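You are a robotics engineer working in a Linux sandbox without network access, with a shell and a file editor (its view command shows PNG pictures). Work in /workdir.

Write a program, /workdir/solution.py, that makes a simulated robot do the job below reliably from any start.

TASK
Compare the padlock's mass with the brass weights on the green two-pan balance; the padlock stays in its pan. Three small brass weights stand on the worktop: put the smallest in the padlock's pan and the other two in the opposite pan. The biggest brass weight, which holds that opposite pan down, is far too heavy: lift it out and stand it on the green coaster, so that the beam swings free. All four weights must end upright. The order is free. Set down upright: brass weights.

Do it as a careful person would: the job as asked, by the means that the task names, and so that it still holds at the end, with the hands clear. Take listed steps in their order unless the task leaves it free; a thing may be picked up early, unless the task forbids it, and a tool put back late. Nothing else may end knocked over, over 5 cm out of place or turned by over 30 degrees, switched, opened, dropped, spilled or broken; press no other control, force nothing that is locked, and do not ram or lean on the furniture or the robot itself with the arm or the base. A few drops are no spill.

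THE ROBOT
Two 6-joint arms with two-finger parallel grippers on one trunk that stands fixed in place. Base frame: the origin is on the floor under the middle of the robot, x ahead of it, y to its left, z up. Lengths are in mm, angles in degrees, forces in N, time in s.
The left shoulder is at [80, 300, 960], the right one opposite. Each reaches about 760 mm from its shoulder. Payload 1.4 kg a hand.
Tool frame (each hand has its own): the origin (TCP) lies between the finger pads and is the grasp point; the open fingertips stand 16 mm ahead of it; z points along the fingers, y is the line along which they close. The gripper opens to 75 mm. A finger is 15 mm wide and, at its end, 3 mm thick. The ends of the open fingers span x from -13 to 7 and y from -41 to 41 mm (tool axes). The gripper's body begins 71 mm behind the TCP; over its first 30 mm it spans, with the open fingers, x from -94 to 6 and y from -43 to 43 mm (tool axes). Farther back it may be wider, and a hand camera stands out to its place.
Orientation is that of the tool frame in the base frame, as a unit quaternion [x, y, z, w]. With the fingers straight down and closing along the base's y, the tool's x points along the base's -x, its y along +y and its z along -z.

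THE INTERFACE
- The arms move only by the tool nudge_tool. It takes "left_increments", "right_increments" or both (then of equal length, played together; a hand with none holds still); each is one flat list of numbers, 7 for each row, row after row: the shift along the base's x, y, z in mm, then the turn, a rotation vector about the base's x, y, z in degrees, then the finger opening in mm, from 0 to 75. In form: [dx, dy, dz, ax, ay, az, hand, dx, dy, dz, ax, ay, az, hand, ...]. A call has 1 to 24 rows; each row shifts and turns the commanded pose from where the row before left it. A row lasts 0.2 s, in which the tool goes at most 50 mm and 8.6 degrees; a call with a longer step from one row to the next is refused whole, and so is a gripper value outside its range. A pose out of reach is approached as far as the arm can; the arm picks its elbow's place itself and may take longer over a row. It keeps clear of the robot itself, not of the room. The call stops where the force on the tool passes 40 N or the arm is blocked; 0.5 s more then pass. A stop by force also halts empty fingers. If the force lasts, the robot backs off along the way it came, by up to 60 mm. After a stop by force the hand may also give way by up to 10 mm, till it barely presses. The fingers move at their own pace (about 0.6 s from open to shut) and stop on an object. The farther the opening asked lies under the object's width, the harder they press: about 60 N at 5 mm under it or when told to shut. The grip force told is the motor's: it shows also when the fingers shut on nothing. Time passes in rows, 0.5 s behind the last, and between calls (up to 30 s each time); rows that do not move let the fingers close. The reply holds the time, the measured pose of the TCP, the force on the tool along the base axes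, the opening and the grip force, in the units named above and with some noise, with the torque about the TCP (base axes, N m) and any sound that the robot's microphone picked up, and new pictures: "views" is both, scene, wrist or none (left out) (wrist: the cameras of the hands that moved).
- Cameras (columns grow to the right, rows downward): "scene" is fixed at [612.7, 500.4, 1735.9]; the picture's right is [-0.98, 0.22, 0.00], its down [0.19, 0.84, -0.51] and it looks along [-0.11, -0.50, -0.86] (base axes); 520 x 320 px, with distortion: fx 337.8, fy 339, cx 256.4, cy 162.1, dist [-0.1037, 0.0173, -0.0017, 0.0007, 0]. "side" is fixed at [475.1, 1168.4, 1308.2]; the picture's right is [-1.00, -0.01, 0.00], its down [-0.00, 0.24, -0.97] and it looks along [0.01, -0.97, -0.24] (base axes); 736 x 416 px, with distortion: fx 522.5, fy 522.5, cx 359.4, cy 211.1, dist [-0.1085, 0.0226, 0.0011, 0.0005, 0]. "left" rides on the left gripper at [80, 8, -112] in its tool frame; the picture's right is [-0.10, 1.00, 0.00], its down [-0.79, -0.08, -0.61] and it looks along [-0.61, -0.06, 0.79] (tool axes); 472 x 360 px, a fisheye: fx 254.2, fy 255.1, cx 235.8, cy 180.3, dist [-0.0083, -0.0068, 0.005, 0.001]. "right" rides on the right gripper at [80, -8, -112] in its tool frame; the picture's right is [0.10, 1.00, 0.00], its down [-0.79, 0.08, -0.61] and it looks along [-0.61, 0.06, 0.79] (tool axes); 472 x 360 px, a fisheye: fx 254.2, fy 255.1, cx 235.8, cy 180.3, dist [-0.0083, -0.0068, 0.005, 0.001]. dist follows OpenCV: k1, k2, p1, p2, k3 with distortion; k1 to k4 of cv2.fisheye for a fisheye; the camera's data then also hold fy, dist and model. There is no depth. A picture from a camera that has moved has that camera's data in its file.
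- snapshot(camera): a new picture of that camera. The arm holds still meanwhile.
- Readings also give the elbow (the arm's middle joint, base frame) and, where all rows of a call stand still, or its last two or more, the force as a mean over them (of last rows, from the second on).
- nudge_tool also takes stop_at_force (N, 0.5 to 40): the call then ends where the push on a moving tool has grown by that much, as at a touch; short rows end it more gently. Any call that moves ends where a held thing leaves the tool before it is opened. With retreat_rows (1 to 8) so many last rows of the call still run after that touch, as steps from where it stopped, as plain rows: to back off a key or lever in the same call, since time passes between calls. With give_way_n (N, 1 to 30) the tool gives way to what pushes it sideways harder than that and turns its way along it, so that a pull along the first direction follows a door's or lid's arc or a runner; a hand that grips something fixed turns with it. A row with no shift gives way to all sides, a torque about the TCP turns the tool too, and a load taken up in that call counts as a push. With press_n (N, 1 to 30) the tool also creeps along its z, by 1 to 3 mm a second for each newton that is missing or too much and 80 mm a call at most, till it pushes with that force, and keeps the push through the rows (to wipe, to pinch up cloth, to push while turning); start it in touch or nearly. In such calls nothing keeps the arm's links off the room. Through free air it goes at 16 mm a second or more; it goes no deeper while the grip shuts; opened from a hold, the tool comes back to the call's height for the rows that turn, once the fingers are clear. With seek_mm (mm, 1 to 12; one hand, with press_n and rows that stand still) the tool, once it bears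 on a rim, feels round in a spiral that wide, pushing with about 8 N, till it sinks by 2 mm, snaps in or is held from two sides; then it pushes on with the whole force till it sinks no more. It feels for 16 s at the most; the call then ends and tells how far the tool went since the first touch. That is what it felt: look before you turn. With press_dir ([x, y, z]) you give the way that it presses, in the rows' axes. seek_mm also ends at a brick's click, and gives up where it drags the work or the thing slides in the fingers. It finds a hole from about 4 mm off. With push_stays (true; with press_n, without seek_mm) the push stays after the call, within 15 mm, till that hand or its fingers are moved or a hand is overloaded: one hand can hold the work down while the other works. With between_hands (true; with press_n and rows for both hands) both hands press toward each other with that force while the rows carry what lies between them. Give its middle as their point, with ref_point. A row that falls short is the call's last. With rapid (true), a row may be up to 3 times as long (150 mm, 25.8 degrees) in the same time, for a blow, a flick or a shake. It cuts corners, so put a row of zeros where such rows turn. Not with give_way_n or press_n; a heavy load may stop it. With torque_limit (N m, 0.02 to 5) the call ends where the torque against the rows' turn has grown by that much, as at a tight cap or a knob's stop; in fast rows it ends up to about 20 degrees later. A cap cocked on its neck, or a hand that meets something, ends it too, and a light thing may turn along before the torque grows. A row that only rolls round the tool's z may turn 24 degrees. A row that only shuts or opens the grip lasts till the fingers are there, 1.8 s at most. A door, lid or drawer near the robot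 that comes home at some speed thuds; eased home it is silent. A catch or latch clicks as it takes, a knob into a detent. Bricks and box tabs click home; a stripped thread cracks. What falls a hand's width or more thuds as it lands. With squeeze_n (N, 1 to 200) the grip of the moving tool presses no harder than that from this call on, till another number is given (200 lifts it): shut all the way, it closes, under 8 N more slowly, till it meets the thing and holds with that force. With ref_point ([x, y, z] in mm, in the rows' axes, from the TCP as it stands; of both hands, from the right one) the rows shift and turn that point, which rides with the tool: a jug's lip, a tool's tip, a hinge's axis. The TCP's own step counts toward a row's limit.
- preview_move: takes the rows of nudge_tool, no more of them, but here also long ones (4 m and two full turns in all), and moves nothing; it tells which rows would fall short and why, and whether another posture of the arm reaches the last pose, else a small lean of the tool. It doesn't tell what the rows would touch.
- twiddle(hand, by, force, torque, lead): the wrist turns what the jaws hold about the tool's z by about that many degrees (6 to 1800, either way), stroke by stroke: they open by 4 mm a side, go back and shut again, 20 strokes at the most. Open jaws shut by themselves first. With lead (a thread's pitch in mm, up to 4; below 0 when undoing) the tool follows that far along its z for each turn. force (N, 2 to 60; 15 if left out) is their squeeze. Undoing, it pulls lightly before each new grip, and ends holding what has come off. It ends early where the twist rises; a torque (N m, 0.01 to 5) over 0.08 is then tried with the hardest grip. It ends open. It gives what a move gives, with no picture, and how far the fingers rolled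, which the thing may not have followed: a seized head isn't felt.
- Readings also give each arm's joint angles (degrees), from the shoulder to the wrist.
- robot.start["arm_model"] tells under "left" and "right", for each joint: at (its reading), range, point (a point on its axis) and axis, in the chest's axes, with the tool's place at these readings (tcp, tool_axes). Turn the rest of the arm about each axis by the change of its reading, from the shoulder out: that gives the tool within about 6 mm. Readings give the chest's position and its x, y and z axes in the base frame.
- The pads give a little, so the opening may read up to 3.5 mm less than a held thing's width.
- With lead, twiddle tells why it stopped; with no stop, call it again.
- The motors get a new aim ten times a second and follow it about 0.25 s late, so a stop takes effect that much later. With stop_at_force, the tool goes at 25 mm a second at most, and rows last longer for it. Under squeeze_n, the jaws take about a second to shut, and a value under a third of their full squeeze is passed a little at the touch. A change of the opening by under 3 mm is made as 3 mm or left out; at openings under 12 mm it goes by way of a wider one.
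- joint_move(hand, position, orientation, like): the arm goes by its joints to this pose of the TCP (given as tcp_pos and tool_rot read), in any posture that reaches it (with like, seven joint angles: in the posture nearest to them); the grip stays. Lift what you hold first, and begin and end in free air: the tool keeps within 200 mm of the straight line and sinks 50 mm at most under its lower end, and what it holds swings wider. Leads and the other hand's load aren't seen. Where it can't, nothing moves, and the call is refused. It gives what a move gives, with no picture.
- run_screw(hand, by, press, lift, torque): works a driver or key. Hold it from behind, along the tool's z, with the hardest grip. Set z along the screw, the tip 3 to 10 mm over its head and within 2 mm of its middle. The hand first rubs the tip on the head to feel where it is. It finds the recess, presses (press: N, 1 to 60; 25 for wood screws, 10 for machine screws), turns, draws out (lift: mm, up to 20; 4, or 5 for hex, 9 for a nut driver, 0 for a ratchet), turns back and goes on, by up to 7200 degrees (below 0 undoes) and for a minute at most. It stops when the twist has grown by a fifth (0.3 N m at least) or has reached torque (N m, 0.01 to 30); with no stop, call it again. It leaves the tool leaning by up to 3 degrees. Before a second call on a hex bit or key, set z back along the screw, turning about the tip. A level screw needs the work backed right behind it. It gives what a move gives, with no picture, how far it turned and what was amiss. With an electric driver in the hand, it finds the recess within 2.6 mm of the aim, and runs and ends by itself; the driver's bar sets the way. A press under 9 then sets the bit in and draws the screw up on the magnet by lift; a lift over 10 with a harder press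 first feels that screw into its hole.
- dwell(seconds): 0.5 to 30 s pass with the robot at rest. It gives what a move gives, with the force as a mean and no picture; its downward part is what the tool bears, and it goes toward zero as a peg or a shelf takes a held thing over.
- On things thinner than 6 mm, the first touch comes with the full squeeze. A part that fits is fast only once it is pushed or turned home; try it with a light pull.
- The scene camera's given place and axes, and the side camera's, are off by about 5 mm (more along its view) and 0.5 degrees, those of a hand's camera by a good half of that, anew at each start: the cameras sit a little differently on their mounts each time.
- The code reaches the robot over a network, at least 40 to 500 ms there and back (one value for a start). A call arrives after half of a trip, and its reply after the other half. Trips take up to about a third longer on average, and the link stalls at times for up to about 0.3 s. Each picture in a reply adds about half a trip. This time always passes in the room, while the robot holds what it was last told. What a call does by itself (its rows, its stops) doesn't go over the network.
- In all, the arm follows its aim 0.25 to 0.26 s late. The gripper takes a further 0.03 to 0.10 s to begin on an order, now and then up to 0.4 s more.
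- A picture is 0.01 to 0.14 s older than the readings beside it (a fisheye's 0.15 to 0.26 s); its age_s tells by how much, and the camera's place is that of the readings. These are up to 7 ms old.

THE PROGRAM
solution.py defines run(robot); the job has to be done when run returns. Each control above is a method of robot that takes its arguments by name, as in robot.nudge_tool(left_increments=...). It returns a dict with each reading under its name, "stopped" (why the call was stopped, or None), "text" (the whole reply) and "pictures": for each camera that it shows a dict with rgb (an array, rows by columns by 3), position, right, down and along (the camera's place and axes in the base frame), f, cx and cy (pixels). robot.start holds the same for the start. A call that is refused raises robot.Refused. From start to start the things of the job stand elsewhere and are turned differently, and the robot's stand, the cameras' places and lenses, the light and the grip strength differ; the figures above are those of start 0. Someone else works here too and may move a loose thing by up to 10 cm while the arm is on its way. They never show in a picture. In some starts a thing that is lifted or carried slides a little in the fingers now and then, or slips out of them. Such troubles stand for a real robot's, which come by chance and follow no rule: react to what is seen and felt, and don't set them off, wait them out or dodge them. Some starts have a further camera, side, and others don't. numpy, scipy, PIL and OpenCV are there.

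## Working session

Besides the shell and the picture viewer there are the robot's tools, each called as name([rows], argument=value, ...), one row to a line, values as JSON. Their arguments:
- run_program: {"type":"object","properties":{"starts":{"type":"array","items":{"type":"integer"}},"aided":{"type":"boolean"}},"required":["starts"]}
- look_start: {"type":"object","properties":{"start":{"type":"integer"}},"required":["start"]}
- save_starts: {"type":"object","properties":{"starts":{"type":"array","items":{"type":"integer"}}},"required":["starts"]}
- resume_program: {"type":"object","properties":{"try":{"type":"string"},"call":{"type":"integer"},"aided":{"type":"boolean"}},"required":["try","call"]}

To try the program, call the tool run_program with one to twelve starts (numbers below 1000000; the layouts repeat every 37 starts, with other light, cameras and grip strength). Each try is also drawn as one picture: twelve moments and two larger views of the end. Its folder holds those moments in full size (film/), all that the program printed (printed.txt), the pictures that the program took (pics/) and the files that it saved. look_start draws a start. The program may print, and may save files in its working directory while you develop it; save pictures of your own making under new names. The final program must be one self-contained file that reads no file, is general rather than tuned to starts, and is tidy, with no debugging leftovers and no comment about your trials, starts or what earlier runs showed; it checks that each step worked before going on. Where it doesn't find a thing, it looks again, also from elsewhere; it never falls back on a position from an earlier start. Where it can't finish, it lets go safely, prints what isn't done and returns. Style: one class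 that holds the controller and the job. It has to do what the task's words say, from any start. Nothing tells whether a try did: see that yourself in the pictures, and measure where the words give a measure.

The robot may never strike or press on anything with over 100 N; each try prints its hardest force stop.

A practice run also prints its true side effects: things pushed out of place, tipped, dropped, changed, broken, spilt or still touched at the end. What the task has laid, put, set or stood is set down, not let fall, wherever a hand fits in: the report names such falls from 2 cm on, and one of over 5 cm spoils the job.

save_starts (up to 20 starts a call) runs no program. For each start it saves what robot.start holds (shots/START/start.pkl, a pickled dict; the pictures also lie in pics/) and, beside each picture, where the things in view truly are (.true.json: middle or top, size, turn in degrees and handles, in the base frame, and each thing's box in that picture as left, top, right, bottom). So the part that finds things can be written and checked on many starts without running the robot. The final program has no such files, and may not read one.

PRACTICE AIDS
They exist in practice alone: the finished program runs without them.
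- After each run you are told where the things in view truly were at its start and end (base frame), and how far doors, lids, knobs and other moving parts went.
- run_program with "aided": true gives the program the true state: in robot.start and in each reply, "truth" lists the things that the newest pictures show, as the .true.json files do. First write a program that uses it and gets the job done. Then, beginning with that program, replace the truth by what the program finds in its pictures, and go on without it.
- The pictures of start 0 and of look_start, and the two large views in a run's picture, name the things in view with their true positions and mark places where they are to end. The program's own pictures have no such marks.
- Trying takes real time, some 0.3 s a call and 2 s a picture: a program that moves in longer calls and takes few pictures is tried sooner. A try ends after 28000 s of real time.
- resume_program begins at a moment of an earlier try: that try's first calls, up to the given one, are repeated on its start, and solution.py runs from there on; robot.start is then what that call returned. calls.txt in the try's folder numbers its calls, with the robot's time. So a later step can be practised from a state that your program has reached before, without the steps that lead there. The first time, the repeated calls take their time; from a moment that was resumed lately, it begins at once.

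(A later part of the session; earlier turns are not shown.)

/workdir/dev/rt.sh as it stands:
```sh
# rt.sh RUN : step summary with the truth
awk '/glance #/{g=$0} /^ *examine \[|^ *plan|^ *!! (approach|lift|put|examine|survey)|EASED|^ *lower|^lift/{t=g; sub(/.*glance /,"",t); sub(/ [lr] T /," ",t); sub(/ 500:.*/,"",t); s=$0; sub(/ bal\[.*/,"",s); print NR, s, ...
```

run_program(starts=[96,135,68,70,172,59], aided=true)

```text
start 96: the program ran to its end; ended at 334 s after 187 calls; force stops 0; side effects: none; picture: runs/024_start96/film.png
truly, at the start (base frame, mm): 20 g brass weight middle [605.0, 72.0, 909.0], turned -107.0 degrees; left balance pan top [680.0, 99.0, 1012.0], turned -90.0 degrees; 100 g brass weight middle [690.0, -229.0, 915.0], turned -157.0 degrees; right balance pan top [680.0, -99.0, 980.0], turned -90.0 degrees; 50 g brass weight middle [599.0, -22.0, 912.0], turned -75.0 degrees; 500 g brass weight middle [700.0, -99.0, 1006.0], turned 0.0 degrees; green coaster middle [564.0, 242.0, 902.0], turned -83.0 degrees; dishwasher start button middle [508.0, -212.0, 783.0], slid to -0.0 (shut 0.0, open 2.0); dishwasher power button middle [508.0, 126.0, 783.0], slid to -0.0 (shut 0.0, open 2.0); dishwasher program dial middle [499.0, 67.0, 789.0], turned to 0.0 degrees (shut 0.0, open 240.0); black patterned coffee saucer middle [713.0, 310.0, 908.0], turned 0.0 degrees; black patterned coffee cup middle [720.0, 313.0, 931.0], turned 19.0 degrees; right balance pan middle [680.0, -99.0, 982.0], turned to -9.0 degrees (shut -12.0, open 12.0); left balance pan middle [680.0, 99.0, 1013.0], turned to -9.0 degrees (shut -12.0, open 12.0); padlock middle [695.0, 96.0, 1019.0], turned 0.0 degrees; two-pan balance middle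 [680.0, 0.0, 967.0], turned -90.0 degrees
truly, at the end (base frame, mm): 20 g brass weight middle [658.0, 106.0, 1005.0], turned -115.0 degrees; left balance pan top [680.0, 100.0, 996.0], turned -90.0 degrees; 100 g brass weight middle [695.0, -119.0, 1011.0], turned -151.0 degrees; right balance pan top [680.0, -100.0, 996.0], turned -90.0 degrees; 50 g brass weight middle [653.0, -107.0, 1008.0], turned -86.0 degrees; 500 g brass weight middle [567.0, 243.0, 931.0], turned 39.0 degrees; green coaster middle [564.0, 242.0, 902.0], turned -83.0 degrees; dishwasher start button middle [508.0, -212.0, 783.0], slid to -0.0 (shut 0.0, open 2.0); black patterned coffee cup middle [720.0, 313.0, 931.0], turned 19.0 degrees; black patterned coffee saucer middle [713.0, 310.0, 908.0], turned 0.0 degrees; dishwasher power button middle [508.0, 126.0, 783.0], slid to -0.0 (shut 0.0, open 2.0); right balance pan middle [680.0, -100.0, 997.0], turned to 0.1 degrees (shut -12.0, open 12.0); left balance pan middle [680.0, 100.0, 997.0], turned to 0.1 degrees (shut -12.0, open 12.0); dishwasher program dial middle [499.0, 67.0, 789.0], turned to 0.0 degrees (shut 0.0, open 240.0); padlock middle [695.0, 98.0, 1003.0], turned 0.0 degrees; water glass middle [730.0, 590.0, 963.0], turned 25.0 degrees
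truly, parts that move: dishwasher start button slides from 0 (shut) to 2 (open) mm: -0 at the start, -0 to -0 on the way, -0 at the end; dishwasher power button slides from 0 (shut) to 2 (open) mm: -0 at the start, -0 to -0 on the way, -0 at the end; dishwasher program dial turns from 0 (shut) to 240 (open) degrees: 0 at the start, 0 to 0 on the way, 0 at the end; right balance pan turns from -12 (shut) to 12 (open) degrees: -9 at the start, -9 to -9 on the way, -9 at the end; left balance pan turns from -12 (shut) to 12 (open) degrees: -9 at the start, -9 to -9 on the way, -9 at the end; balance beam turns from -9 (shut) to 9 (open) degrees: 9 at the start, -9 to 9 on the way, -0.1 at the end; coffee machine button slides from 0 (shut) to 3 (open) mm: -0 at the start, -0 to -0 on the way, -0 at the end; right balance pan turns from -12 (shut) to 12 (open) degrees: 9 at the start, 9 to 9 on the way, 9 at the end
Trouble: the 500 g weight is not where it was.

start 135: the program ran to its end; ended at 273 s after 148 calls; force stops 0; side effects: weight tipped; picture: runs/024_start135/film.png
truly, at the start (base frame, mm): 20 g brass weight middle [534.0, 121.0, 909.0], turned -66.0 degrees; left balance pan top [680.0, 99.0, 1012.0], turned -90.0 degrees; 100 g brass weight middle [527.0, -108.0, 915.0], turned 8.0 degrees; right balance pan top [680.0, -99.0, 980.0], turned -90.0 degrees; 50 g brass weight middle [661.0, -170.0, 912.0], turned 70.0 degrees; 500 g brass weight middle [700.0, -99.0, 1006.0], turned 0.0 degrees; green coaster middle [544.0, 248.0, 902.0], turned -107.0 degrees; dishwasher start button middle [508.0, -212.0, 783.0], slid to -0.0 (shut 0.0, open 2.0); dishwasher power button middle [508.0, 126.0, 783.0], slid to -0.0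 (shut 0.0, open 2.0); dishwasher program dial middle [499.0, 67.0, 789.0], turned to -0.0 degrees (shut 0.0, open 240.0); black patterned coffee saucer middle [713.0, 310.0, 908.0], turned 0.0 degrees; black patterned coffee cup middle [720.0, 313.0, 931.0], turned 19.0 degrees; right balance pan middle [680.0, -99.0, 982.0], turned to -9.0 degrees (shut -12.0, open 12.0); left balance pan middle [680.0, 99.0, 1013.0], turned to -9.0 degrees (shut -12.0, open 12.0); padlock middle [695.0, 96.0, 1019.0], turned 0.0 degrees; two-pan balance middle [680.0, 0.0, 967.0], turned -90.0 degrees
truly, at the end (base frame, mm): 20 g brass weight middle [659.0, 107.0, 989.0], turned -63.0 degrees; left balance pan top [680.0, 99.0, 980.0], turned -90.0 degrees; 100 g brass weight middle [697.0, -118.0, 1027.0], turned 4.0 degrees; right balance pan top [682.0, -98.0, 1012.0], turned -90.0 degrees; 50 g brass weight middle [779.0, -188.0, 910.0], turned -7.0 degrees; 500 g brass weight middle [547.0, 256.0, 931.0], turned 23.0 degrees; green coaster middle [544.0, 248.0, 902.0], turned -107.0 degrees; dishwasher start button middle [508.0, -212.0, 783.0], slid to -0.0 (shut 0.0, open 2.0); black patterned coffee cup middle [720.0, 313.0, 931.0], turned 19.0 degrees; black patterned coffee saucer middle [713.0, 310.0, 908.0], turned 0.0 degrees; dishwasher power button middle [508.0, 126.0, 783.0], slid to -0.0 (shut 0.0, open 2.0); right balance pan middle [682.0, -98.0, 1013.0], turned to 9.0 degrees (shut -12.0, open 12.0); dishwasher program dial middle [499.0, 67.0, 789.0], turned to -0.0 degrees (shut 0.0, open 240.0); left balance pan middle [680.0, 99.0, 982.0], turned to 9.0 degrees (shut -12.0, open 12.0); padlock middle [695.0, 97.0, 988.0], turned 0.0 degrees; water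 glass middle [730.0, 590.0, 963.0], turned 25.0 degrees
truly, parts that move: dishwasher start button slides from 0 (shut) to 2 (open) mm: -0 at the start, -0 to -0 on the way, -0 at the end; dishwasher power button slides from 0 (shut) to 2 (open) mm: -0 at the start, -0 to -0 on the way, -0 at the end; dishwasher program dial turns from 0 (shut) to 240 (open) degrees: -0 at the start, -0 to -0 on the way, -0 at the end; right balance pan turns from -12 (shut) to 12 (open) degrees: -9 at the start, -9 to -9 on the way, -9 at the end; left balance pan turns from -12 (shut) to 12 (open) degrees: -9 at the start, -9 to -9 on the way, -9 at the end; balance beam turns from -9 (shut) to 9 (open) degrees: 9 at the start, -9 to 9 on the way, -9 at the end; coffee machine button slides from 0 (shut) to 3 (open) mm: -0 at the start, -0 to -0 on the way, -0 at the end; right balance pan turns from -12 (shut) to 12 (open) degrees: 9 at the start, 9 to 9 on the way, 9 at the end
Trouble: the 50 g weight slipped out.
Trouble: neither hand can pick up the fallen 50 g weight.
Trouble: neither hand can pick up the fallen 50 g weight.
Trouble: neither hand can pick up the fallen 50 g weight.
Trouble: neither hand can pick up the fallen 50 g weight.
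Trouble: neither hand can pick up the fallen 50 g weight.
Trouble: neither hand can pick up the fallen 50 g weight.
Trouble: neither hand can pick up the fallen 50 g weight.
Trouble: neither hand can pick up the fallen 50 g weight.
Trouble: neither hand can pick up the fallen 50 g weight.
Trouble: neither hand can pick up the fallen 50 g weight.
Trouble: neither hand can pick up the fallen 50 g weight.
Not done: the 50 g weight is not seen standing in its place.

start 68: the program ran to its end; ended at 322 s after 168 calls; force stops 0; side effects: none; picture: runs/024_start68/film.png
truly, at the start (base frame, mm): 20 g brass weight middle [606.0, 89.0, 909.0], turned 23.0 degrees; left balance pan top [680.0, 49.0, 1012.0], turned -90.0 degrees; 100 g brass weight middle [534.0, -349.0, 915.0], turned 0.0 degrees; right balance pan top [680.0, -149.0, 980.0], turned -90.0 degrees; 50 g brass weight middle [528.0, -71.0, 912.0], turned 83.0 degrees; 500 g brass weight middle [700.0, -149.0, 1006.0], turned 0.0 degrees; green coaster middle [574.0, 216.0, 902.0], turned 62.0 degrees; dishwasher start button middle [508.0, -262.0, 783.0], slid to -0.0 (shut 0.0, open 2.0); dishwasher power button middle [508.0, 76.0, 783.0], slid to -0.0 (shut 0.0, open 2.0); dishwasher program dial middle [499.0, 17.0, 789.0], turned to -0.0 degrees (shut 0.0, open 240.0); black patterned coffee saucer middle [713.0, 260.0, 908.0], turned 0.0 degrees; black patterned coffee cup middle [720.0, 263.0, 931.0], turned 19.0 degrees; right balance pan middle [680.0, -149.0, 982.0], turned to -9.0 degrees (shut -12.0, open 12.0); two-pan balance middle [680.0, -50.0, 967.0], turned -90.0 degrees; balance beam middle [680.0, -50.0, 965.0], turned to 9.0 degrees (shut -9.0,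 open 9.0); corner drawer middle [717.0, 492.0, 765.0], slid to 0.0 (shut 0.0, open 379.0)
truly, at the end (base frame, mm): 20 g brass weight middle [655.0, 56.0, 1005.0], turned 45.0 degrees; left balance pan top [680.0, 50.0, 996.0], turned -90.0 degrees; 100 g brass weight middle [694.0, -169.0, 1011.0], turned 20.0 degrees; right balance pan top [680.0, -150.0, 996.0], turned -90.0 degrees; 50 g brass weight middle [656.0, -158.0, 1008.0], turned 69.0 degrees; 500 g brass weight middle [575.0, 217.0, 931.0], turned 55.0 degrees; green coaster middle [574.0, 216.0, 902.0], turned 62.0 degrees; dishwasher start button middle [508.0, -262.0, 783.0], slid to -0.0 (shut 0.0, open 2.0); black patterned coffee cup middle [720.0, 263.0, 931.0], turned 19.0 degrees; right balance pan middle [680.0, -150.0, 997.0], turned to -0.1 degrees (shut -12.0, open 12.0); black patterned coffee saucer middle [713.0, 260.0, 908.0], turned 0.0 degrees; dishwasher power button middle [508.0, 76.0, 783.0], slid to -0.0 (shut 0.0, open 2.0); water glass middle [730.0, 540.0, 963.0], turned 25.0 degrees; left balance pan middle [680.0, 50.0, 997.0], turned to -0.1 degrees (shut -12.0, open 12.0); balance beam middle [680.0, -50.0, 965.0], turned to 0.1 degrees (shut -9.0, open 9.0); dishwasher program dial middle [499.0, 17.0, 789.0], turned to -0.0 degrees (shut 0.0, open 240.0)
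truly, parts that move: dishwasher start button slides from 0 (shut) to 2 (open) mm: -0 at the start, -0 to -0 on the way, -0 at the end; dishwasher power button slides from 0 (shut) to 2 (open) mm: -0 at the start, -0 to -0 on the way, -0 at the end; dishwasher program dial turns from 0 (shut) to 240 (open) degrees: -0 at the start, -0 to -0 on the way, -0 at the end; right balance pan turns from -12 (shut) to 12 (open) degrees: -9 at the start, -9 to -9 on the way, -9 at the end; balance beam turns from -9 (shut) to 9 (open) degrees: 9 at the start, -9 to 9 on the way, 0.1 at the end; corner drawer slides from 0 (shut) to 379 (open) mm: 0 at the start, 0 to 0 on the way, 0 at the end; left balance pan turns from -12 (shut) to 12 (open) degrees: -9 at the start, -9 to -9 on the way, -9 at the end; coffee machine button slides from 0 (shut) to 3 (open) mm: -0 at the start, -0 to -0 on the way, -0 at the end

start 70: the program ran to its end; ended at 460 s after 253 calls; force stops 0; side effects: none; picture: runs/024_start70/film.png
truly, at the start (base frame, mm): 20 g brass weight middle [540.0, 79.0, 909.0], turned -39.0 degrees; left balance pan top [680.0, 99.0, 1012.0], turned -90.0 degrees; 100 g brass weight middle [616.0, -224.0, 915.0], turned -135.0 degrees; right balance pan top [680.0, -99.0, 980.0], turned -90.0 degrees; 50 g brass weight middle [534.0, 11.0, 912.0], turned -129.0 degrees; 500 g brass weight middle [700.0, -99.0, 1006.0], turned 0.0 degrees; green coaster middle [561.0, 247.0, 902.0], turned -19.0 degrees; dishwasher start button middle [508.0, -212.0, 783.0], slid to -0.0 (shut 0.0, open 2.0); dishwasher power button middle [508.0, 126.0, 783.0], slid to -0.0 (shut 0.0, open 2.0); dishwasher program dial middle [499.0, 67.0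, 789.0], turned to 0.0 degrees (shut 0.0, open 240.0); black patterned coffee saucer middle [713.0, 310.0, 908.0], turned 0.0 degrees; black patterned coffee cup middle [720.0, 313.0, 931.0], turned 19.0 degrees; right balance pan middle [680.0, -99.0, 982.0], turned to -9.0 degrees (shut -12.0, open 12.0); left balance pan middle [680.0, 99.0, 1013.0], turned to -9.0 degrees (shut -12.0, open 12.0); padlock middle [695.0, 96.0, 1019.0], turned 0.0 degrees; two-pan balance middle [680.0, 0.0, 967.0], turned -90.0 degrees
truly, at the end (base frame, mm): 20 g brass weight middle [657.0, 107.0, 1005.0], turned -20.0 degrees; left balance pan top [680.0, 100.0, 996.0], turned -90.0 degrees; 100 g brass weight middle [691.0, -120.0, 1011.0], turned -129.0 degrees; right balance pan top [680.0, -100.0, 996.0], turned -90.0 degrees; 50 g brass weight middle [656.0, -108.0, 1008.0], turned -156.0 degrees; 500 g brass weight middle [565.0, 252.0, 931.0], turned 16.0 degrees; green coaster middle [561.0, 247.0, 902.0], turned -19.0 degrees; dishwasher start button middle [508.0, -212.0, 783.0], slid to -0.0 (shut 0.0, open 2.0); black patterned coffee cup middle [720.0, 313.0, 931.0], turned 19.0 degrees; black patterned coffee saucer middle [713.0, 310.0, 908.0], turned 0.0 degrees; dishwasher power button middle [508.0, 126.0, 783.0], slid to -0.0 (shut 0.0, open 2.0); left balance pan middle [680.0, 100.0, 997.0], turned to -0.0 degrees (shut -12.0, open 12.0); dishwasher program dial middle [499.0, 67.0, 789.0], turned to 0.0 degrees (shut 0.0, open 240.0); right balance pan middle [680.0, -100.0, 997.0], turned to -0.0 degrees (shut -12.0, open 12.0); padlock middle [695.0, 98.0, 1004.0], turned 0.0 degrees; water glass middle [730.0, 590.0, 963.0], turned 25.0 degrees
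truly, parts that move: dishwasher start button slides from 0 (shut) to 2 (open) mm: -0 at the start, -0 to -0 on the way, -0 at the end; dishwasher power button slides from 0 (shut) to 2 (open) mm: -0 at the start, -0 to -0 on the way, -0 at the end; dishwasher program dial turns from 0 (shut) to 240 (open) degrees: 0 at the start, 0 to 0 on the way, 0 at the end; right balance pan turns from -12 (shut) to 12 (open) degrees: -9 at the start, -9 to -9 on the way, -9 at the end; left balance pan turns from -12 (shut) to 12 (open) degrees: -9 at the start, -9 to -9 on the way, -9 at the end; balance beam turns from -9 (shut) to 9 (open) degrees: 9 at the start, -9 to 9 on the way, 0 at the end; coffee machine button slides from 0 (shut) to 3 (open) mm: -0 at the start, -0 to -0 on the way, -0 at the end; right balance pan turns from -12 (shut) to 12 (open) degrees: -3.9 at the start, -4.1 to -3.9 on the way, -4.1 at the end
Trouble: the fingers don't get round the 100 g weight.
Trouble: the right hand doesn't get where it is sent.
Trouble: a pose is out of the right arm's reach.
Trouble: the fingers don't get round the 50 g weight.
Trouble: the fingers don't get round the 50 g weight.
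Trouble: the fingers don't get round the 50 g weight.
Trouble: the fingers don't get round the 50 g weight.
Trouble: the fingers don't get round the 50 g weight.
Trouble: the 50 g weight slipped out.

start 172: the program ran to its end; ended at 432 s after 225 calls; force stops 0; side effects: none; picture: runs/024_start172/film.png
truly, at the start (base frame, mm): 20 g brass weight middle [534.0, 121.0, 909.0], turned -66.0 degrees; left balance pan top [680.0, 99.0, 1012.0], turned -90.0 degrees; 100 g brass weight middle [527.0, -108.0, 915.0], turned 8.0 degrees; right balance pan top [680.0, -99.0, 980.0], turned -90.0 degrees; 50 g brass weight middle [661.0, -170.0, 912.0], turned 70.0 degrees; 500 g brass weight middle [700.0, -99.0, 1006.0], turned 0.0 degrees; green coaster middle [544.0, 248.0, 902.0], turned -107.0 degrees; dishwasher start button middle [508.0, -212.0, 783.0], slid to -0.0 (shut 0.0, open 2.0); dishwasher power button middle [508.0, 126.0, 783.0], slid to -0.0 (shut 0.0, open 2.0); dishwasher program dial middle [499.0, 67.0, 789.0], turned to -0.0 degrees (shut 0.0, open 240.0); black patterned coffee saucer middle [713.0, 310.0, 908.0], turned 0.0 degrees; black patterned coffee cup middle [720.0, 313.0, 931.0], turned 19.0 degrees; right balance pan middle [680.0, -99.0, 982.0], turned to -9.0 degrees (shut -12.0, open 12.0); left balance pan middle [680.0, 99.0, 1013.0], turned to -9.0 degrees (shut -12.0, open 12.0); padlock middle [695.0, 96.0, 1019.0], turned 0.0 degrees; two-pan balance middle [680.0, 0.0, 967.0], turned -90.0 degrees
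truly, at the end (base frame, mm): 20 g brass weight middle [664.0, 109.0, 1005.0], turned -48.0 degrees; left balance pan top [684.0, 103.0, 997.0], turned -87.0 degrees; 100 g brass weight middle [711.0, -117.0, 1010.0], turned 3.0 degrees; right balance pan top [696.0, -96.0, 995.0], turned -87.0 degrees; 50 g brass weight middle [668.0, -101.0, 1007.0], turned 50.0 degrees; 500 g brass weight middle [551.0, 254.0, 931.0], turned 28.0 degrees; green coaster middle [544.0, 248.0, 902.0], turned -107.0 degrees; dishwasher start button middle [508.0, -212.0, 783.0], slid to -0.0 (shut 0.0, open 2.0); black patterned coffee cup middle [720.0, 313.0, 931.0], turned 19.0 degrees; dishwasher power button middle [508.0, 126.0, 783.0], slid to -0.0 (shut 0.0, open 2.0); black patterned coffee saucer middle [713.0, 310.0, 908.0], turned 0.0 degrees; dishwasher program dial middle [499.0, 67.0, 789.0], turned to -0.0 degrees (shut 0.0, open 240.0); left balance pan middle [684.0, 103.0, 998.0], turned to -0.4 degrees (shut -12.0, open 12.0); right balance pan middle [696.0, -96.0, 996.0], turned to -0.4 degrees (shut -12.0, open 12.0); padlock middle [698.0, 103.0, 1004.0], turned 3.0 degrees; water glass middle [730.0, 590.0, 963.0], turned 25.0 degrees
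truly, parts that move: dishwasher start button slides from 0 (shut) to 2 (open) mm: -0 at the start, -0 to -0 on the way, -0 at the end; dishwasher power button slides from 0 (shut) to 2 (open) mm: -0 at the start, -0 to -0 on the way, -0 at the end; dishwasher program dial turns from 0 (shut) to 240 (open) degrees: -0 at the start, -0 to -0 on the way, -0 at the end; right balance pan turns from -12 (shut) to 12 (open) degrees: -9 at the start, -9 to -9 on the way, -9 at the end; left balance pan turns from -12 (shut) to 12 (open) degrees: -9 at the start, -9 to -9 on the way, -9 at the end; balance beam turns from -9 (shut) to 9 (open) degrees: 9 at the start, -9 to 9 on the way, 0.4 at the end; coffee machine button slides from 0 (shut) to 3 (open) mm: -0 at the start, -0 to -0 on the way, -0 at the end; right balance pan turns from -12 (shut) to 12 (open) degrees: 9 at the start, 9 to 9 on the way, 9 at the end
Trouble: the fingers don't get round the 50 g weight.
Trouble: the fingers don't get round the 50 g weight.
Trouble: the fingers don't get round the 50 g weight.
Trouble: the fingers don't get round the 50 g weight.

start 59: the program ran to its end; ended at 334 s after 177 calls; force stops 0; side effects: none; picture: runs/024_start59/film.png
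truly, at the start (base frame, mm): 20 g brass weight middle [605.0, 72.0, 909.0], turned -107.0 degrees; left balance pan top [680.0, 99.0, 1012.0], turned -90.0 degrees; 100 g brass weight middle [690.0, -229.0, 915.0], turned -157.0 degrees; right balance pan top [680.0, -99.0, 980.0], turned -90.0 degrees; 50 g brass weight middle [599.0, -22.0, 912.0], turned -75.0 degrees; 500 g brass weight middle [700.0, -99.0, 1006.0], turned 0.0 degrees; green coaster middle [564.0, 242.0, 902.0], turned -83.0 degrees; dishwasher start button middle [508.0, -212.0, 783.0], slid to -0.0 (shut 0.0, open 2.0); dishwasher power button middle [508.0, 126.0, 783.0], slid to -0.0 (shut 0.0, open 2.0); dishwasher program dial middle [499.0, 67.0, 789.0], turned to -0.0 degrees (shut 0.0, open 240.0); black patterned coffee saucer middle [713.0, 310.0, 908.0], turned 0.0 degrees; black patterned coffee cup middle [720.0, 313.0, 931.0], turned 19.0 degrees; right balance pan middle [680.0, -99.0, 982.0], turned to -9.0 degrees (shut -12.0, open 12.0); left balance pan middle [680.0, 99.0, 1013.0], turned to -9.0 degrees (shut -12.0, open 12.0); padlock middle [695.0, 96.0, 1019.0], turned 0.0 degrees; two-pan balance middle [680.0, 0.0, 967.0], turned -90.0 degrees
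truly, at the end (base frame, mm): 20 g brass weight middle [658.0, 108.0, 1005.0], turned -124.0 degrees; left balance pan top [680.0, 100.0, 996.0], turned -90.0 degrees; 100 g brass weight middle [692.0, -120.0, 1011.0], turned -147.0 degrees; right balance pan top [680.0, -100.0, 996.0], turned -90.0 degrees; 50 g brass weight middle [654.0, -106.0, 1008.0], turned -97.0 degrees; 500 g brass weight middle [563.0, 243.0, 931.0], turned 43.0 degrees; green coaster middle [564.0, 242.0, 902.0], turned -83.0 degrees; dishwasher start button middle [508.0, -212.0, 783.0], slid to -0.0 (shut 0.0, open 2.0); black patterned coffee cup middle [720.0, 313.0, 931.0], turned 19.0 degrees; black patterned coffee saucer middle [713.0, 310.0, 908.0], turned 0.0 degrees; dishwasher power button middle [508.0, 126.0, 783.0], slid to -0.0 (shut 0.0, open 2.0); right balance pan middle [680.0, -100.0, 997.0], turned to -0.1 degrees (shut -12.0, open 12.0); left balance pan middle [680.0, 100.0, 997.0], turned to -0.1 degrees (shut -12.0, open 12.0); dishwasher program dial middle [499.0, 67.0, 789.0], turned to -0.0 degrees (shut 0.0, open 240.0); padlock middle [695.0, 98.0, 1004.0], turned 0.0 degrees
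truly, parts that move: dishwasher start button slides from 0 (shut) to 2 (open) mm: -0 at the start, -0 to -0 on the way, -0 at the end; dishwasher power button slides from 0 (shut) to 2 (open) mm: -0 at the start, -0 to -0 on the way, -0 at the end; dishwasher program dial turns from 0 (shut) to 240 (open) degrees: -0 at the start, -0 to -0 on the way, -0 at the end; right balance pan turns from -12 (shut) to 12 (open) degrees: -9 at the start, -9 to -9 on the way, -9 at the end; left balance pan turns from -12 (shut) to 12 (open) degrees: -9 at the start, -9 to -9 on the way, -9 at the end; balance beam turns from -9 (shut) to 9 (open) degrees: 9 at the start, -9 to 9 on the way, 0.1 at the end; coffee machine button slides from 0 (shut) to 3 (open) mm: -0 at the start, -0 to -0 on the way, -0 at the end; right balance pan turns from -12 (shut) to 12 (open) degrees: 9 at the start, 9 to 9 on the way, 9 at the end
Trouble: the 500 g weight is not where it was.
Trouble: the 500 g weight is not where it was.
Trouble: the right hand doesn't get where it is sent.
```

```bash
cd /workdir && for r in 024_start135 024_start70 024_start172 024_start59; do echo == $r; sh dev/rt.sh $r | cut -c1-190; done
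```

```text
== 024_start135
31 plan 500 right t72 az5 sl0.5 m9.8 coaster | #12 20:534,121,900,0 100:527,-108,900,0 50:661,-170,900,0
51 lift right 500 | #21 20:534,121,900,0 100:527,-108,900,0 50:661,-170,900,0
73 lower [543.9 244.6 928.7] | #29 20:534,121,900,0 100:527,-108,900,0 50:661,-170,900,0
86 plan 20 left t52 az-21 sl0.5 m11.8 left pan | #39 20:534,121,900,0 100:527,-108,900,0 50:661,-170,900,0
116 lift left 20 | #54 20:534,121,900,0 100:527,-108,900,0 50:661,-170,900,0
141 lower [652.8 103.5 996.8] | #63 20:635,112,1019,0 100:527,-108,900,0 50:661,-170,900,0
155 plan 100 right t56 az22 sl0.5 m11.8 right pan | #73 20:658,106,980,0 100:527,-108,900,0 50:661,-170,900,0
192 lift right 100 | #93 20:658,106,980,0 100:527,-108,900,0 50:661,-170,900,0
218 lower [687.9 -127.5 1032.1] | #102 20:658,106,980,0 100:671,-125,1051,4 50:661,-170,900,0
231 plan 50 right t52 az52 sl0.5 m1.6 right pan | #111 20:658,106,980,0 100:695,-119,1012,0 50:661,-170,900,0
259 EASED [5.8 19.1 -0.5] | #121 20:658,108,992,0 100:695,-120,1000,0 50:661,-170,900,0
269 lift right 50 | #131 20:659,108,992,0 100:697,-119,1000,0 50:661,-170,900,0
274 !! lift ('the 50 g weight slipped out') | #131 20:659,108,992,0 100:697,-119,1000,0 50:661,-170,900,0
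303 examine [0.46, 0.47] [777.8 -201.5] lean90 b80 | #147 20:659,107,980,0 100:697,-118,1012,0 50:779,-188,900,90
== 024_start70
31 plan 500 right t76 az5 sl0.5 m9.5 coaster | #12 20:540,79,900,0 100:616,-224,900,0 50:534,11,900,0
51 lift right 500 | #21 20:540,79,900,0 100:616,-224,900,0 50:534,11,900,0
74 lower [558.5 245. 929.9] | #30 20:540,79,900,0 100:616,-224,900,0 50:534,11,900,0
89 plan 20 left t56 az-25 sl0.5 m11.8 left pan | #42 20:540,79,900,0 100:616,-224,900,0 50:534,11,900,0
117 lift left 20 | #56 20:540,79,900,0 100:616,-224,900,0 50:534,11,900,0
142 lower [649.3 103.1 996. ] | #64 20:637,109,1020,1 100:616,-224,900,0 50:534,11,900,0
155 plan 100 right t48 az7 sl0.5 m11.8 right pan | #74 20:657,105,980,0 100:616,-224,900,0 50:534,11,900,0
182 EASED [-6.2 -3.6 -30.3] | #85 20:657,105,980,0 100:616,-224,900,0 50:534,11,900,0
188 EASED [-6.6 -2.5 -29.7] | #88 20:657,105,980,0 100:616,-224,900,0 50:534,11,900,0
191 !! approach ("the fingers don't get round the 100 g weight") | #91 20:657,105,980,0 100:616,-224,900,0 50:534,11,900,0
194 plan 100 right t48 az7 sl0.5 m11.8 right pan | #91 20:657,105,980,0 100:616,-224,900,0 50:534,11,900,0
215 lift right 100 | #101 20:657,105,980,0 100:616,-224,900,0 50:534,11,900,0
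241 lower [686.8 -127. 1032.2] | #110 20:657,105,980,0 100:668,-121,1048,12 50:534,11,900,0
249 EASED [-4.5 -2.5 -30.4] | #110 20:657,105,980,0 100:668,-121,1048,12 50:534,11,900,0
251 !! put ("the right hand doesn't get where it is sent") | #110 20:657,105,980,0 100:668,-121,1048,12 50:534,11,900,0
254 plan 50 right t56 az33 sl0.5 m11.8 right pan | #110 20:657,105,980,0 100:668,-121,1048,12 50:534,11,900,0
280 EASED [-4.8 -1.3 -30.2] | #127 20:657,105,980,0 100:691,-119,1012,0 50:534,11,900,0
286 EASED [-5.3 -1. -25. ] | #130 20:657,105,980,0 100:691,-119,1012,0 50:534,11,900,0
289 !! approach ("the fingers don't get round the 50 g weight") | #133 20:657,105,980,0 100:691,-119,1012,0 50:534,11,900,0
292 plan 50 right t48 az32 sl0.5 m11.8 right pan | #133 20:657,105,980,0 100:691,-119,1012,0 50:534,11,900,0
316 EASED [-1.9 -1.2 -26.6] | #143 20:657,105,980,0 100:691,-119,1012,0 50:534,11,900,0
322 EASED [-4.8 -2.9 -27.5] | #146 20:657,105,980,0 100:691,-119,1012,0 50:534,11,900,0
325 !! approach ("the fingers don't get round the 50 g weight") | #149 20:657,105,980,0 100:691,-119,1012,0 50:534,11,900,0
328 plan 50 right t56 az32 sl0.5 m11.8 right pan | #149 20:657,105,980,0 100:691,-119,1012,0 50:534,11,900,0
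352 EASED [-5.2 -1.8 -26.8] | #159 20:657,105,980,0 100:691,-119,1012,0 50:534,11,900,0
358 EASED [-5.2 -1.3 -26. ] | #162 20:657,105,980,0 100:691,-119,1012,0 50:534,11,900,0
361 !! approach ("the fingers don't get round the 50 g weight") | #165 20:657,105,980,0 100:691,-119,1012,0 50:534,11,900,0
364 plan 50 right t40 az33 sl0.5 m11.8 right pan | #165 20:657,105,980,0 100:691,-119,1012,0 50:534,11,900,0
388 EASED [-4.8 -2.9 -33.2] | #175 20:657,105,980,0 100:691,-119,1012,0 50:534,11,900,0
394 EASED [-6.2 -2.3 -32. ] | #178 20:657,105,980,0 100:691,-119,1012,0 50:534,11,900,0
397 !! approach ("the fingers don't get round the 50 g weight") | #181 20:657,105,980,0 100:691,-119,1012,0 50:534,11,900,0
400 plan 50 right t48 az33 sl0.5 m11.8 right pan | #181 20:657,105,980,0 100:691,-119,1012,0 50:534,11,900,0
424 EASED [-4.5 0.5 -26.3] | #191 20:657,105,980,0 100:691,-119,1012,0 50:534,11,900,0
430 EASED [-5.5 -1.9 -28.3] | #194 20:657,105,980,0 100:691,-119,1012,0 50:534,11,900,0
433 !! approach ("the fingers don't get round the 50 g weight") | #197 20:657,105,980,0 100:691,-119,1012,0 50:534,11,900,0
436 plan 50 right t56 az32 sl0.5 m11.8 right pan | #197 20:657,105,980,0 100:691,-119,1012,0 50:534,11,900,0
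457 lift right 50 | #207 20:657,105,980,0 100:691,-119,1012,0 50:534,11,900,0
463 !! lift ('the 50 g weight slipped out') | #207 20:657,105,980,0 100:691,-119,1012,0 50:534,11,900,0
490 examine [0.1, 0.32, 0.5] [531.7 1.3] lean0 b0 | #222 20:657,105,980,0 100:691,-119,1012,0 50:528,7,900,0
491 plan 50 right t56 az33 sl0.5 m11.8 right pan | #222 20:657,105,980,0 100:691,-119,1012,0 50:528,7,900,0
519 lift right 50 | #235 20:657,105,980,0 100:691,-119,1012,0 50:528,7,900,0
543 lower [652.2 -112.8 1029.5] | #243 20:657,105,980,0 100:691,-119,1012,0 50:635,-114,1050,0
== 024_start172
31 plan 500 right t72 az-8 sl0.5 m9.5 coaster | #12 20:534,121,900,0 100:527,-108,900,0 50:661,-170,900,0
51 lift right 500 | #21 20:534,121,900,0 100:527,-108,900,0 50:661,-170,900,0
73 lower [545. 243.3 929.4] | #29 20:534,121,900,0 100:527,-108,900,0 50:661,-170,900,0
86 plan 20 left t52 az-21 sl0.5 m11.8 left pan | #39 20:534,121,900,0 100:527,-108,900,0 50:661,-170,900,0
109 lift left 20 | #49 20:534,121,900,0 100:527,-108,900,0 50:661,-170,900,0
135 lower [653.8 101.1 998.1] | #57 20:635,106,1009,0 100:527,-108,900,0 50:661,-170,900,0
149 plan 100 right t56 az22 sl0.5 m11.8 right pan | #69 20:661,105,980,0 100:527,-108,900,0 50:661,-170,900,0
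177 lift right 100 | #82 20:661,105,980,0 100:527,-108,900,0 50:661,-170,900,0
202 lower [688.1 -128.4 1032.1] | #91 20:661,105,980,0 100:670,-127,1047,8 50:661,-170,900,0
216 plan 50 right t52 az52 sl0.5 m1.6 right pan | #101 20:661,105,980,0 100:695,-121,1012,0 50:661,-170,900,0
243 EASED [6.3 18.8 -8.5] | #112 20:661,106,994,0 100:696,-122,998,0 50:661,-170,900,0
250 EASED [-0.1 19.8 -1.8] | #115 20:661,107,996,0 100:698,-121,996,0 50:661,-170,900,0
253 !! approach ("the fingers don't get round the 50 g weight") | #119 20:661,107,995,0 100:698,-121,997,0 50:661,-170,900,0
257 plan 50 right t52 az52 sl0.5 m-3.3 right pan | #119 20:661,107,995,0 100:698,-121,997,0 50:661,-170,900,0
283 EASED [10.4 14.4 -7.6] | #131 20:661,107,989,0 100:698,-121,1003,0 50:661,-170,900,0
293 !! approach ("the fingers don't get round the 50 g weight") | #140 20:662,107,994,0 100:698,-121,998,0 50:661,-170,900,0
297 plan 50 right t52 az52 sl0.5 m-1.0 right pan | #140 20:662,107,994,0 100:698,-121,998,0 50:661,-170,900,0
322 EASED [7.8 20. -7.9] | #152 20:662,107,996,0 100:699,-121,996,0 50:661,-170,900,0
329 EASED [-0.6 20.4 -2.4] | #155 20:662,107,997,0 100:700,-120,995,0 50:661,-170,900,0
332 !! approach ("the fingers don't get round the 50 g weight") | #159 20:662,107,994,0 100:700,-120,998,0 50:661,-170,900,0
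336 plan 50 right t52 az52 sl0.5 m-0.2 right pan | #159 20:662,107,994,0 100:700,-120,998,0 50:661,-170,900,0
362 EASED [5.6 19.3 -8.6] | #170 20:662,107,983,0 100:700,-119,1009,0 50:661,-170,900,0
369 EASED [0.7 19.7 -2.7] | #175 20:662,108,992,0 100:703,-119,1000,0 50:661,-170,900,0
372 !! approach ("the fingers don't get round the 50 g weight") | #179 20:662,108,993,0 100:703,-119,999,0 50:661,-170,900,0
376 plan 50 right t52 az52 sl0.5 m1.4 right pan | #179 20:662,108,993,0 100:703,-119,999,0 50:661,-170,900,0
403 EASED [8.8 20.8 0.1] | #191 20:663,108,995,0 100:704,-119,997,0 50:661,-170,900,0
413 lift right 50 | #201 20:664,109,992,0 100:711,-117,1000,0 50:661,-170,900,0
440 lower [652.7 -114.1 1028.2] | #211 20:664,108,980,0 100:711,-116,1012,0 50:619,-113,1051,2
== 024_start59
31 plan 500 right t68 az-8 sl0.5 m10.0 worktop | #12 20:605,72,900,0 100:690,-229,900,0 50:599,-22,900,0
53 lift right 500 | #23 20:605,72,900,0 100:690,-229,900,0 50:599,-22,900,0
76 lower [526. -127.5 923.6] | #31 20:605,72,900,0 100:690,-229,900,0 50:599,-22,900,0
90 plan 500 left t44 az-42 sl0.5 m11.8 coaster | #42 20:605,72,900,0 100:690,-229,900,0 50:599,-22,900,0
100 !! approach ('the 500 g weight is not where it was') | #46 20:605,72,900,0 100:690,-229,900,0 50:599,-22,900,0
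112 plan 500 left t52 az-37 sl0.5 m11.8 coaster | #50 20:605,72,900,0 100:690,-229,900,0 50:599,-22,900,0
120 !! approach ('the 500 g weight is not where it was') | #53 20:605,72,900,0 100:690,-229,900,0 50:599,-22,900,0
132 plan 500 left t40 az-37 sl0.5 m11.8 coaster | #57 20:605,72,900,0 100:690,-229,900,0 50:599,-22,900,0
153 lift left 500 | #66 20:605,72,900,0 100:690,-229,900,0 50:599,-22,900,0
175 lower [566.2 242.3 933.6] | #74 20:605,72,900,0 100:690,-229,900,0 50:599,-22,900,0
187 plan 20 left t52 az2 sl0.5 m6.8 left pan | #83 20:605,72,900,0 100:690,-229,900,0 50:599,-22,900,0
209 lift left 20 | #93 20:605,72,900,0 100:690,-229,900,0 50:599,-22,900,0
236 lower [652.2 102.4 996.8] | #102 20:634,114,1017,1 100:690,-229,900,0 50:599,-22,900,0
250 plan 100 right t48 az6 sl0.5 m11.8 right pan | #113 20:658,107,980,0 100:690,-229,900,0 50:599,-22,900,0
277 lift right 100 | #125 20:658,107,980,0 100:690,-229,900,0 50:599,-22,900,0
304 lower [689.8 -128.3 1032.1] | #134 20:658,107,980,0 100:667,-122,1045,12 50:599,-22,900,0
318 plan 50 right t48 az27 sl0.5 m11.8 right pan | #145 20:658,107,980,0 100:692,-119,1012,0 50:599,-22,900,0
346 lift right 50 | #158 20:658,107,980,0 100:692,-119,1012,0 50:599,-22,900,0
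373 lower [653.5 -113.1 1029.2] | #168 20:658,107,980,0 100:692,-119,1012,0 50:608,-109,1050,4
381 !! put ("the right hand doesn't get where it is sent") | #168 20:658,107,980,0 100:692,-119,1012,0 50:608,-109,1050,4
```

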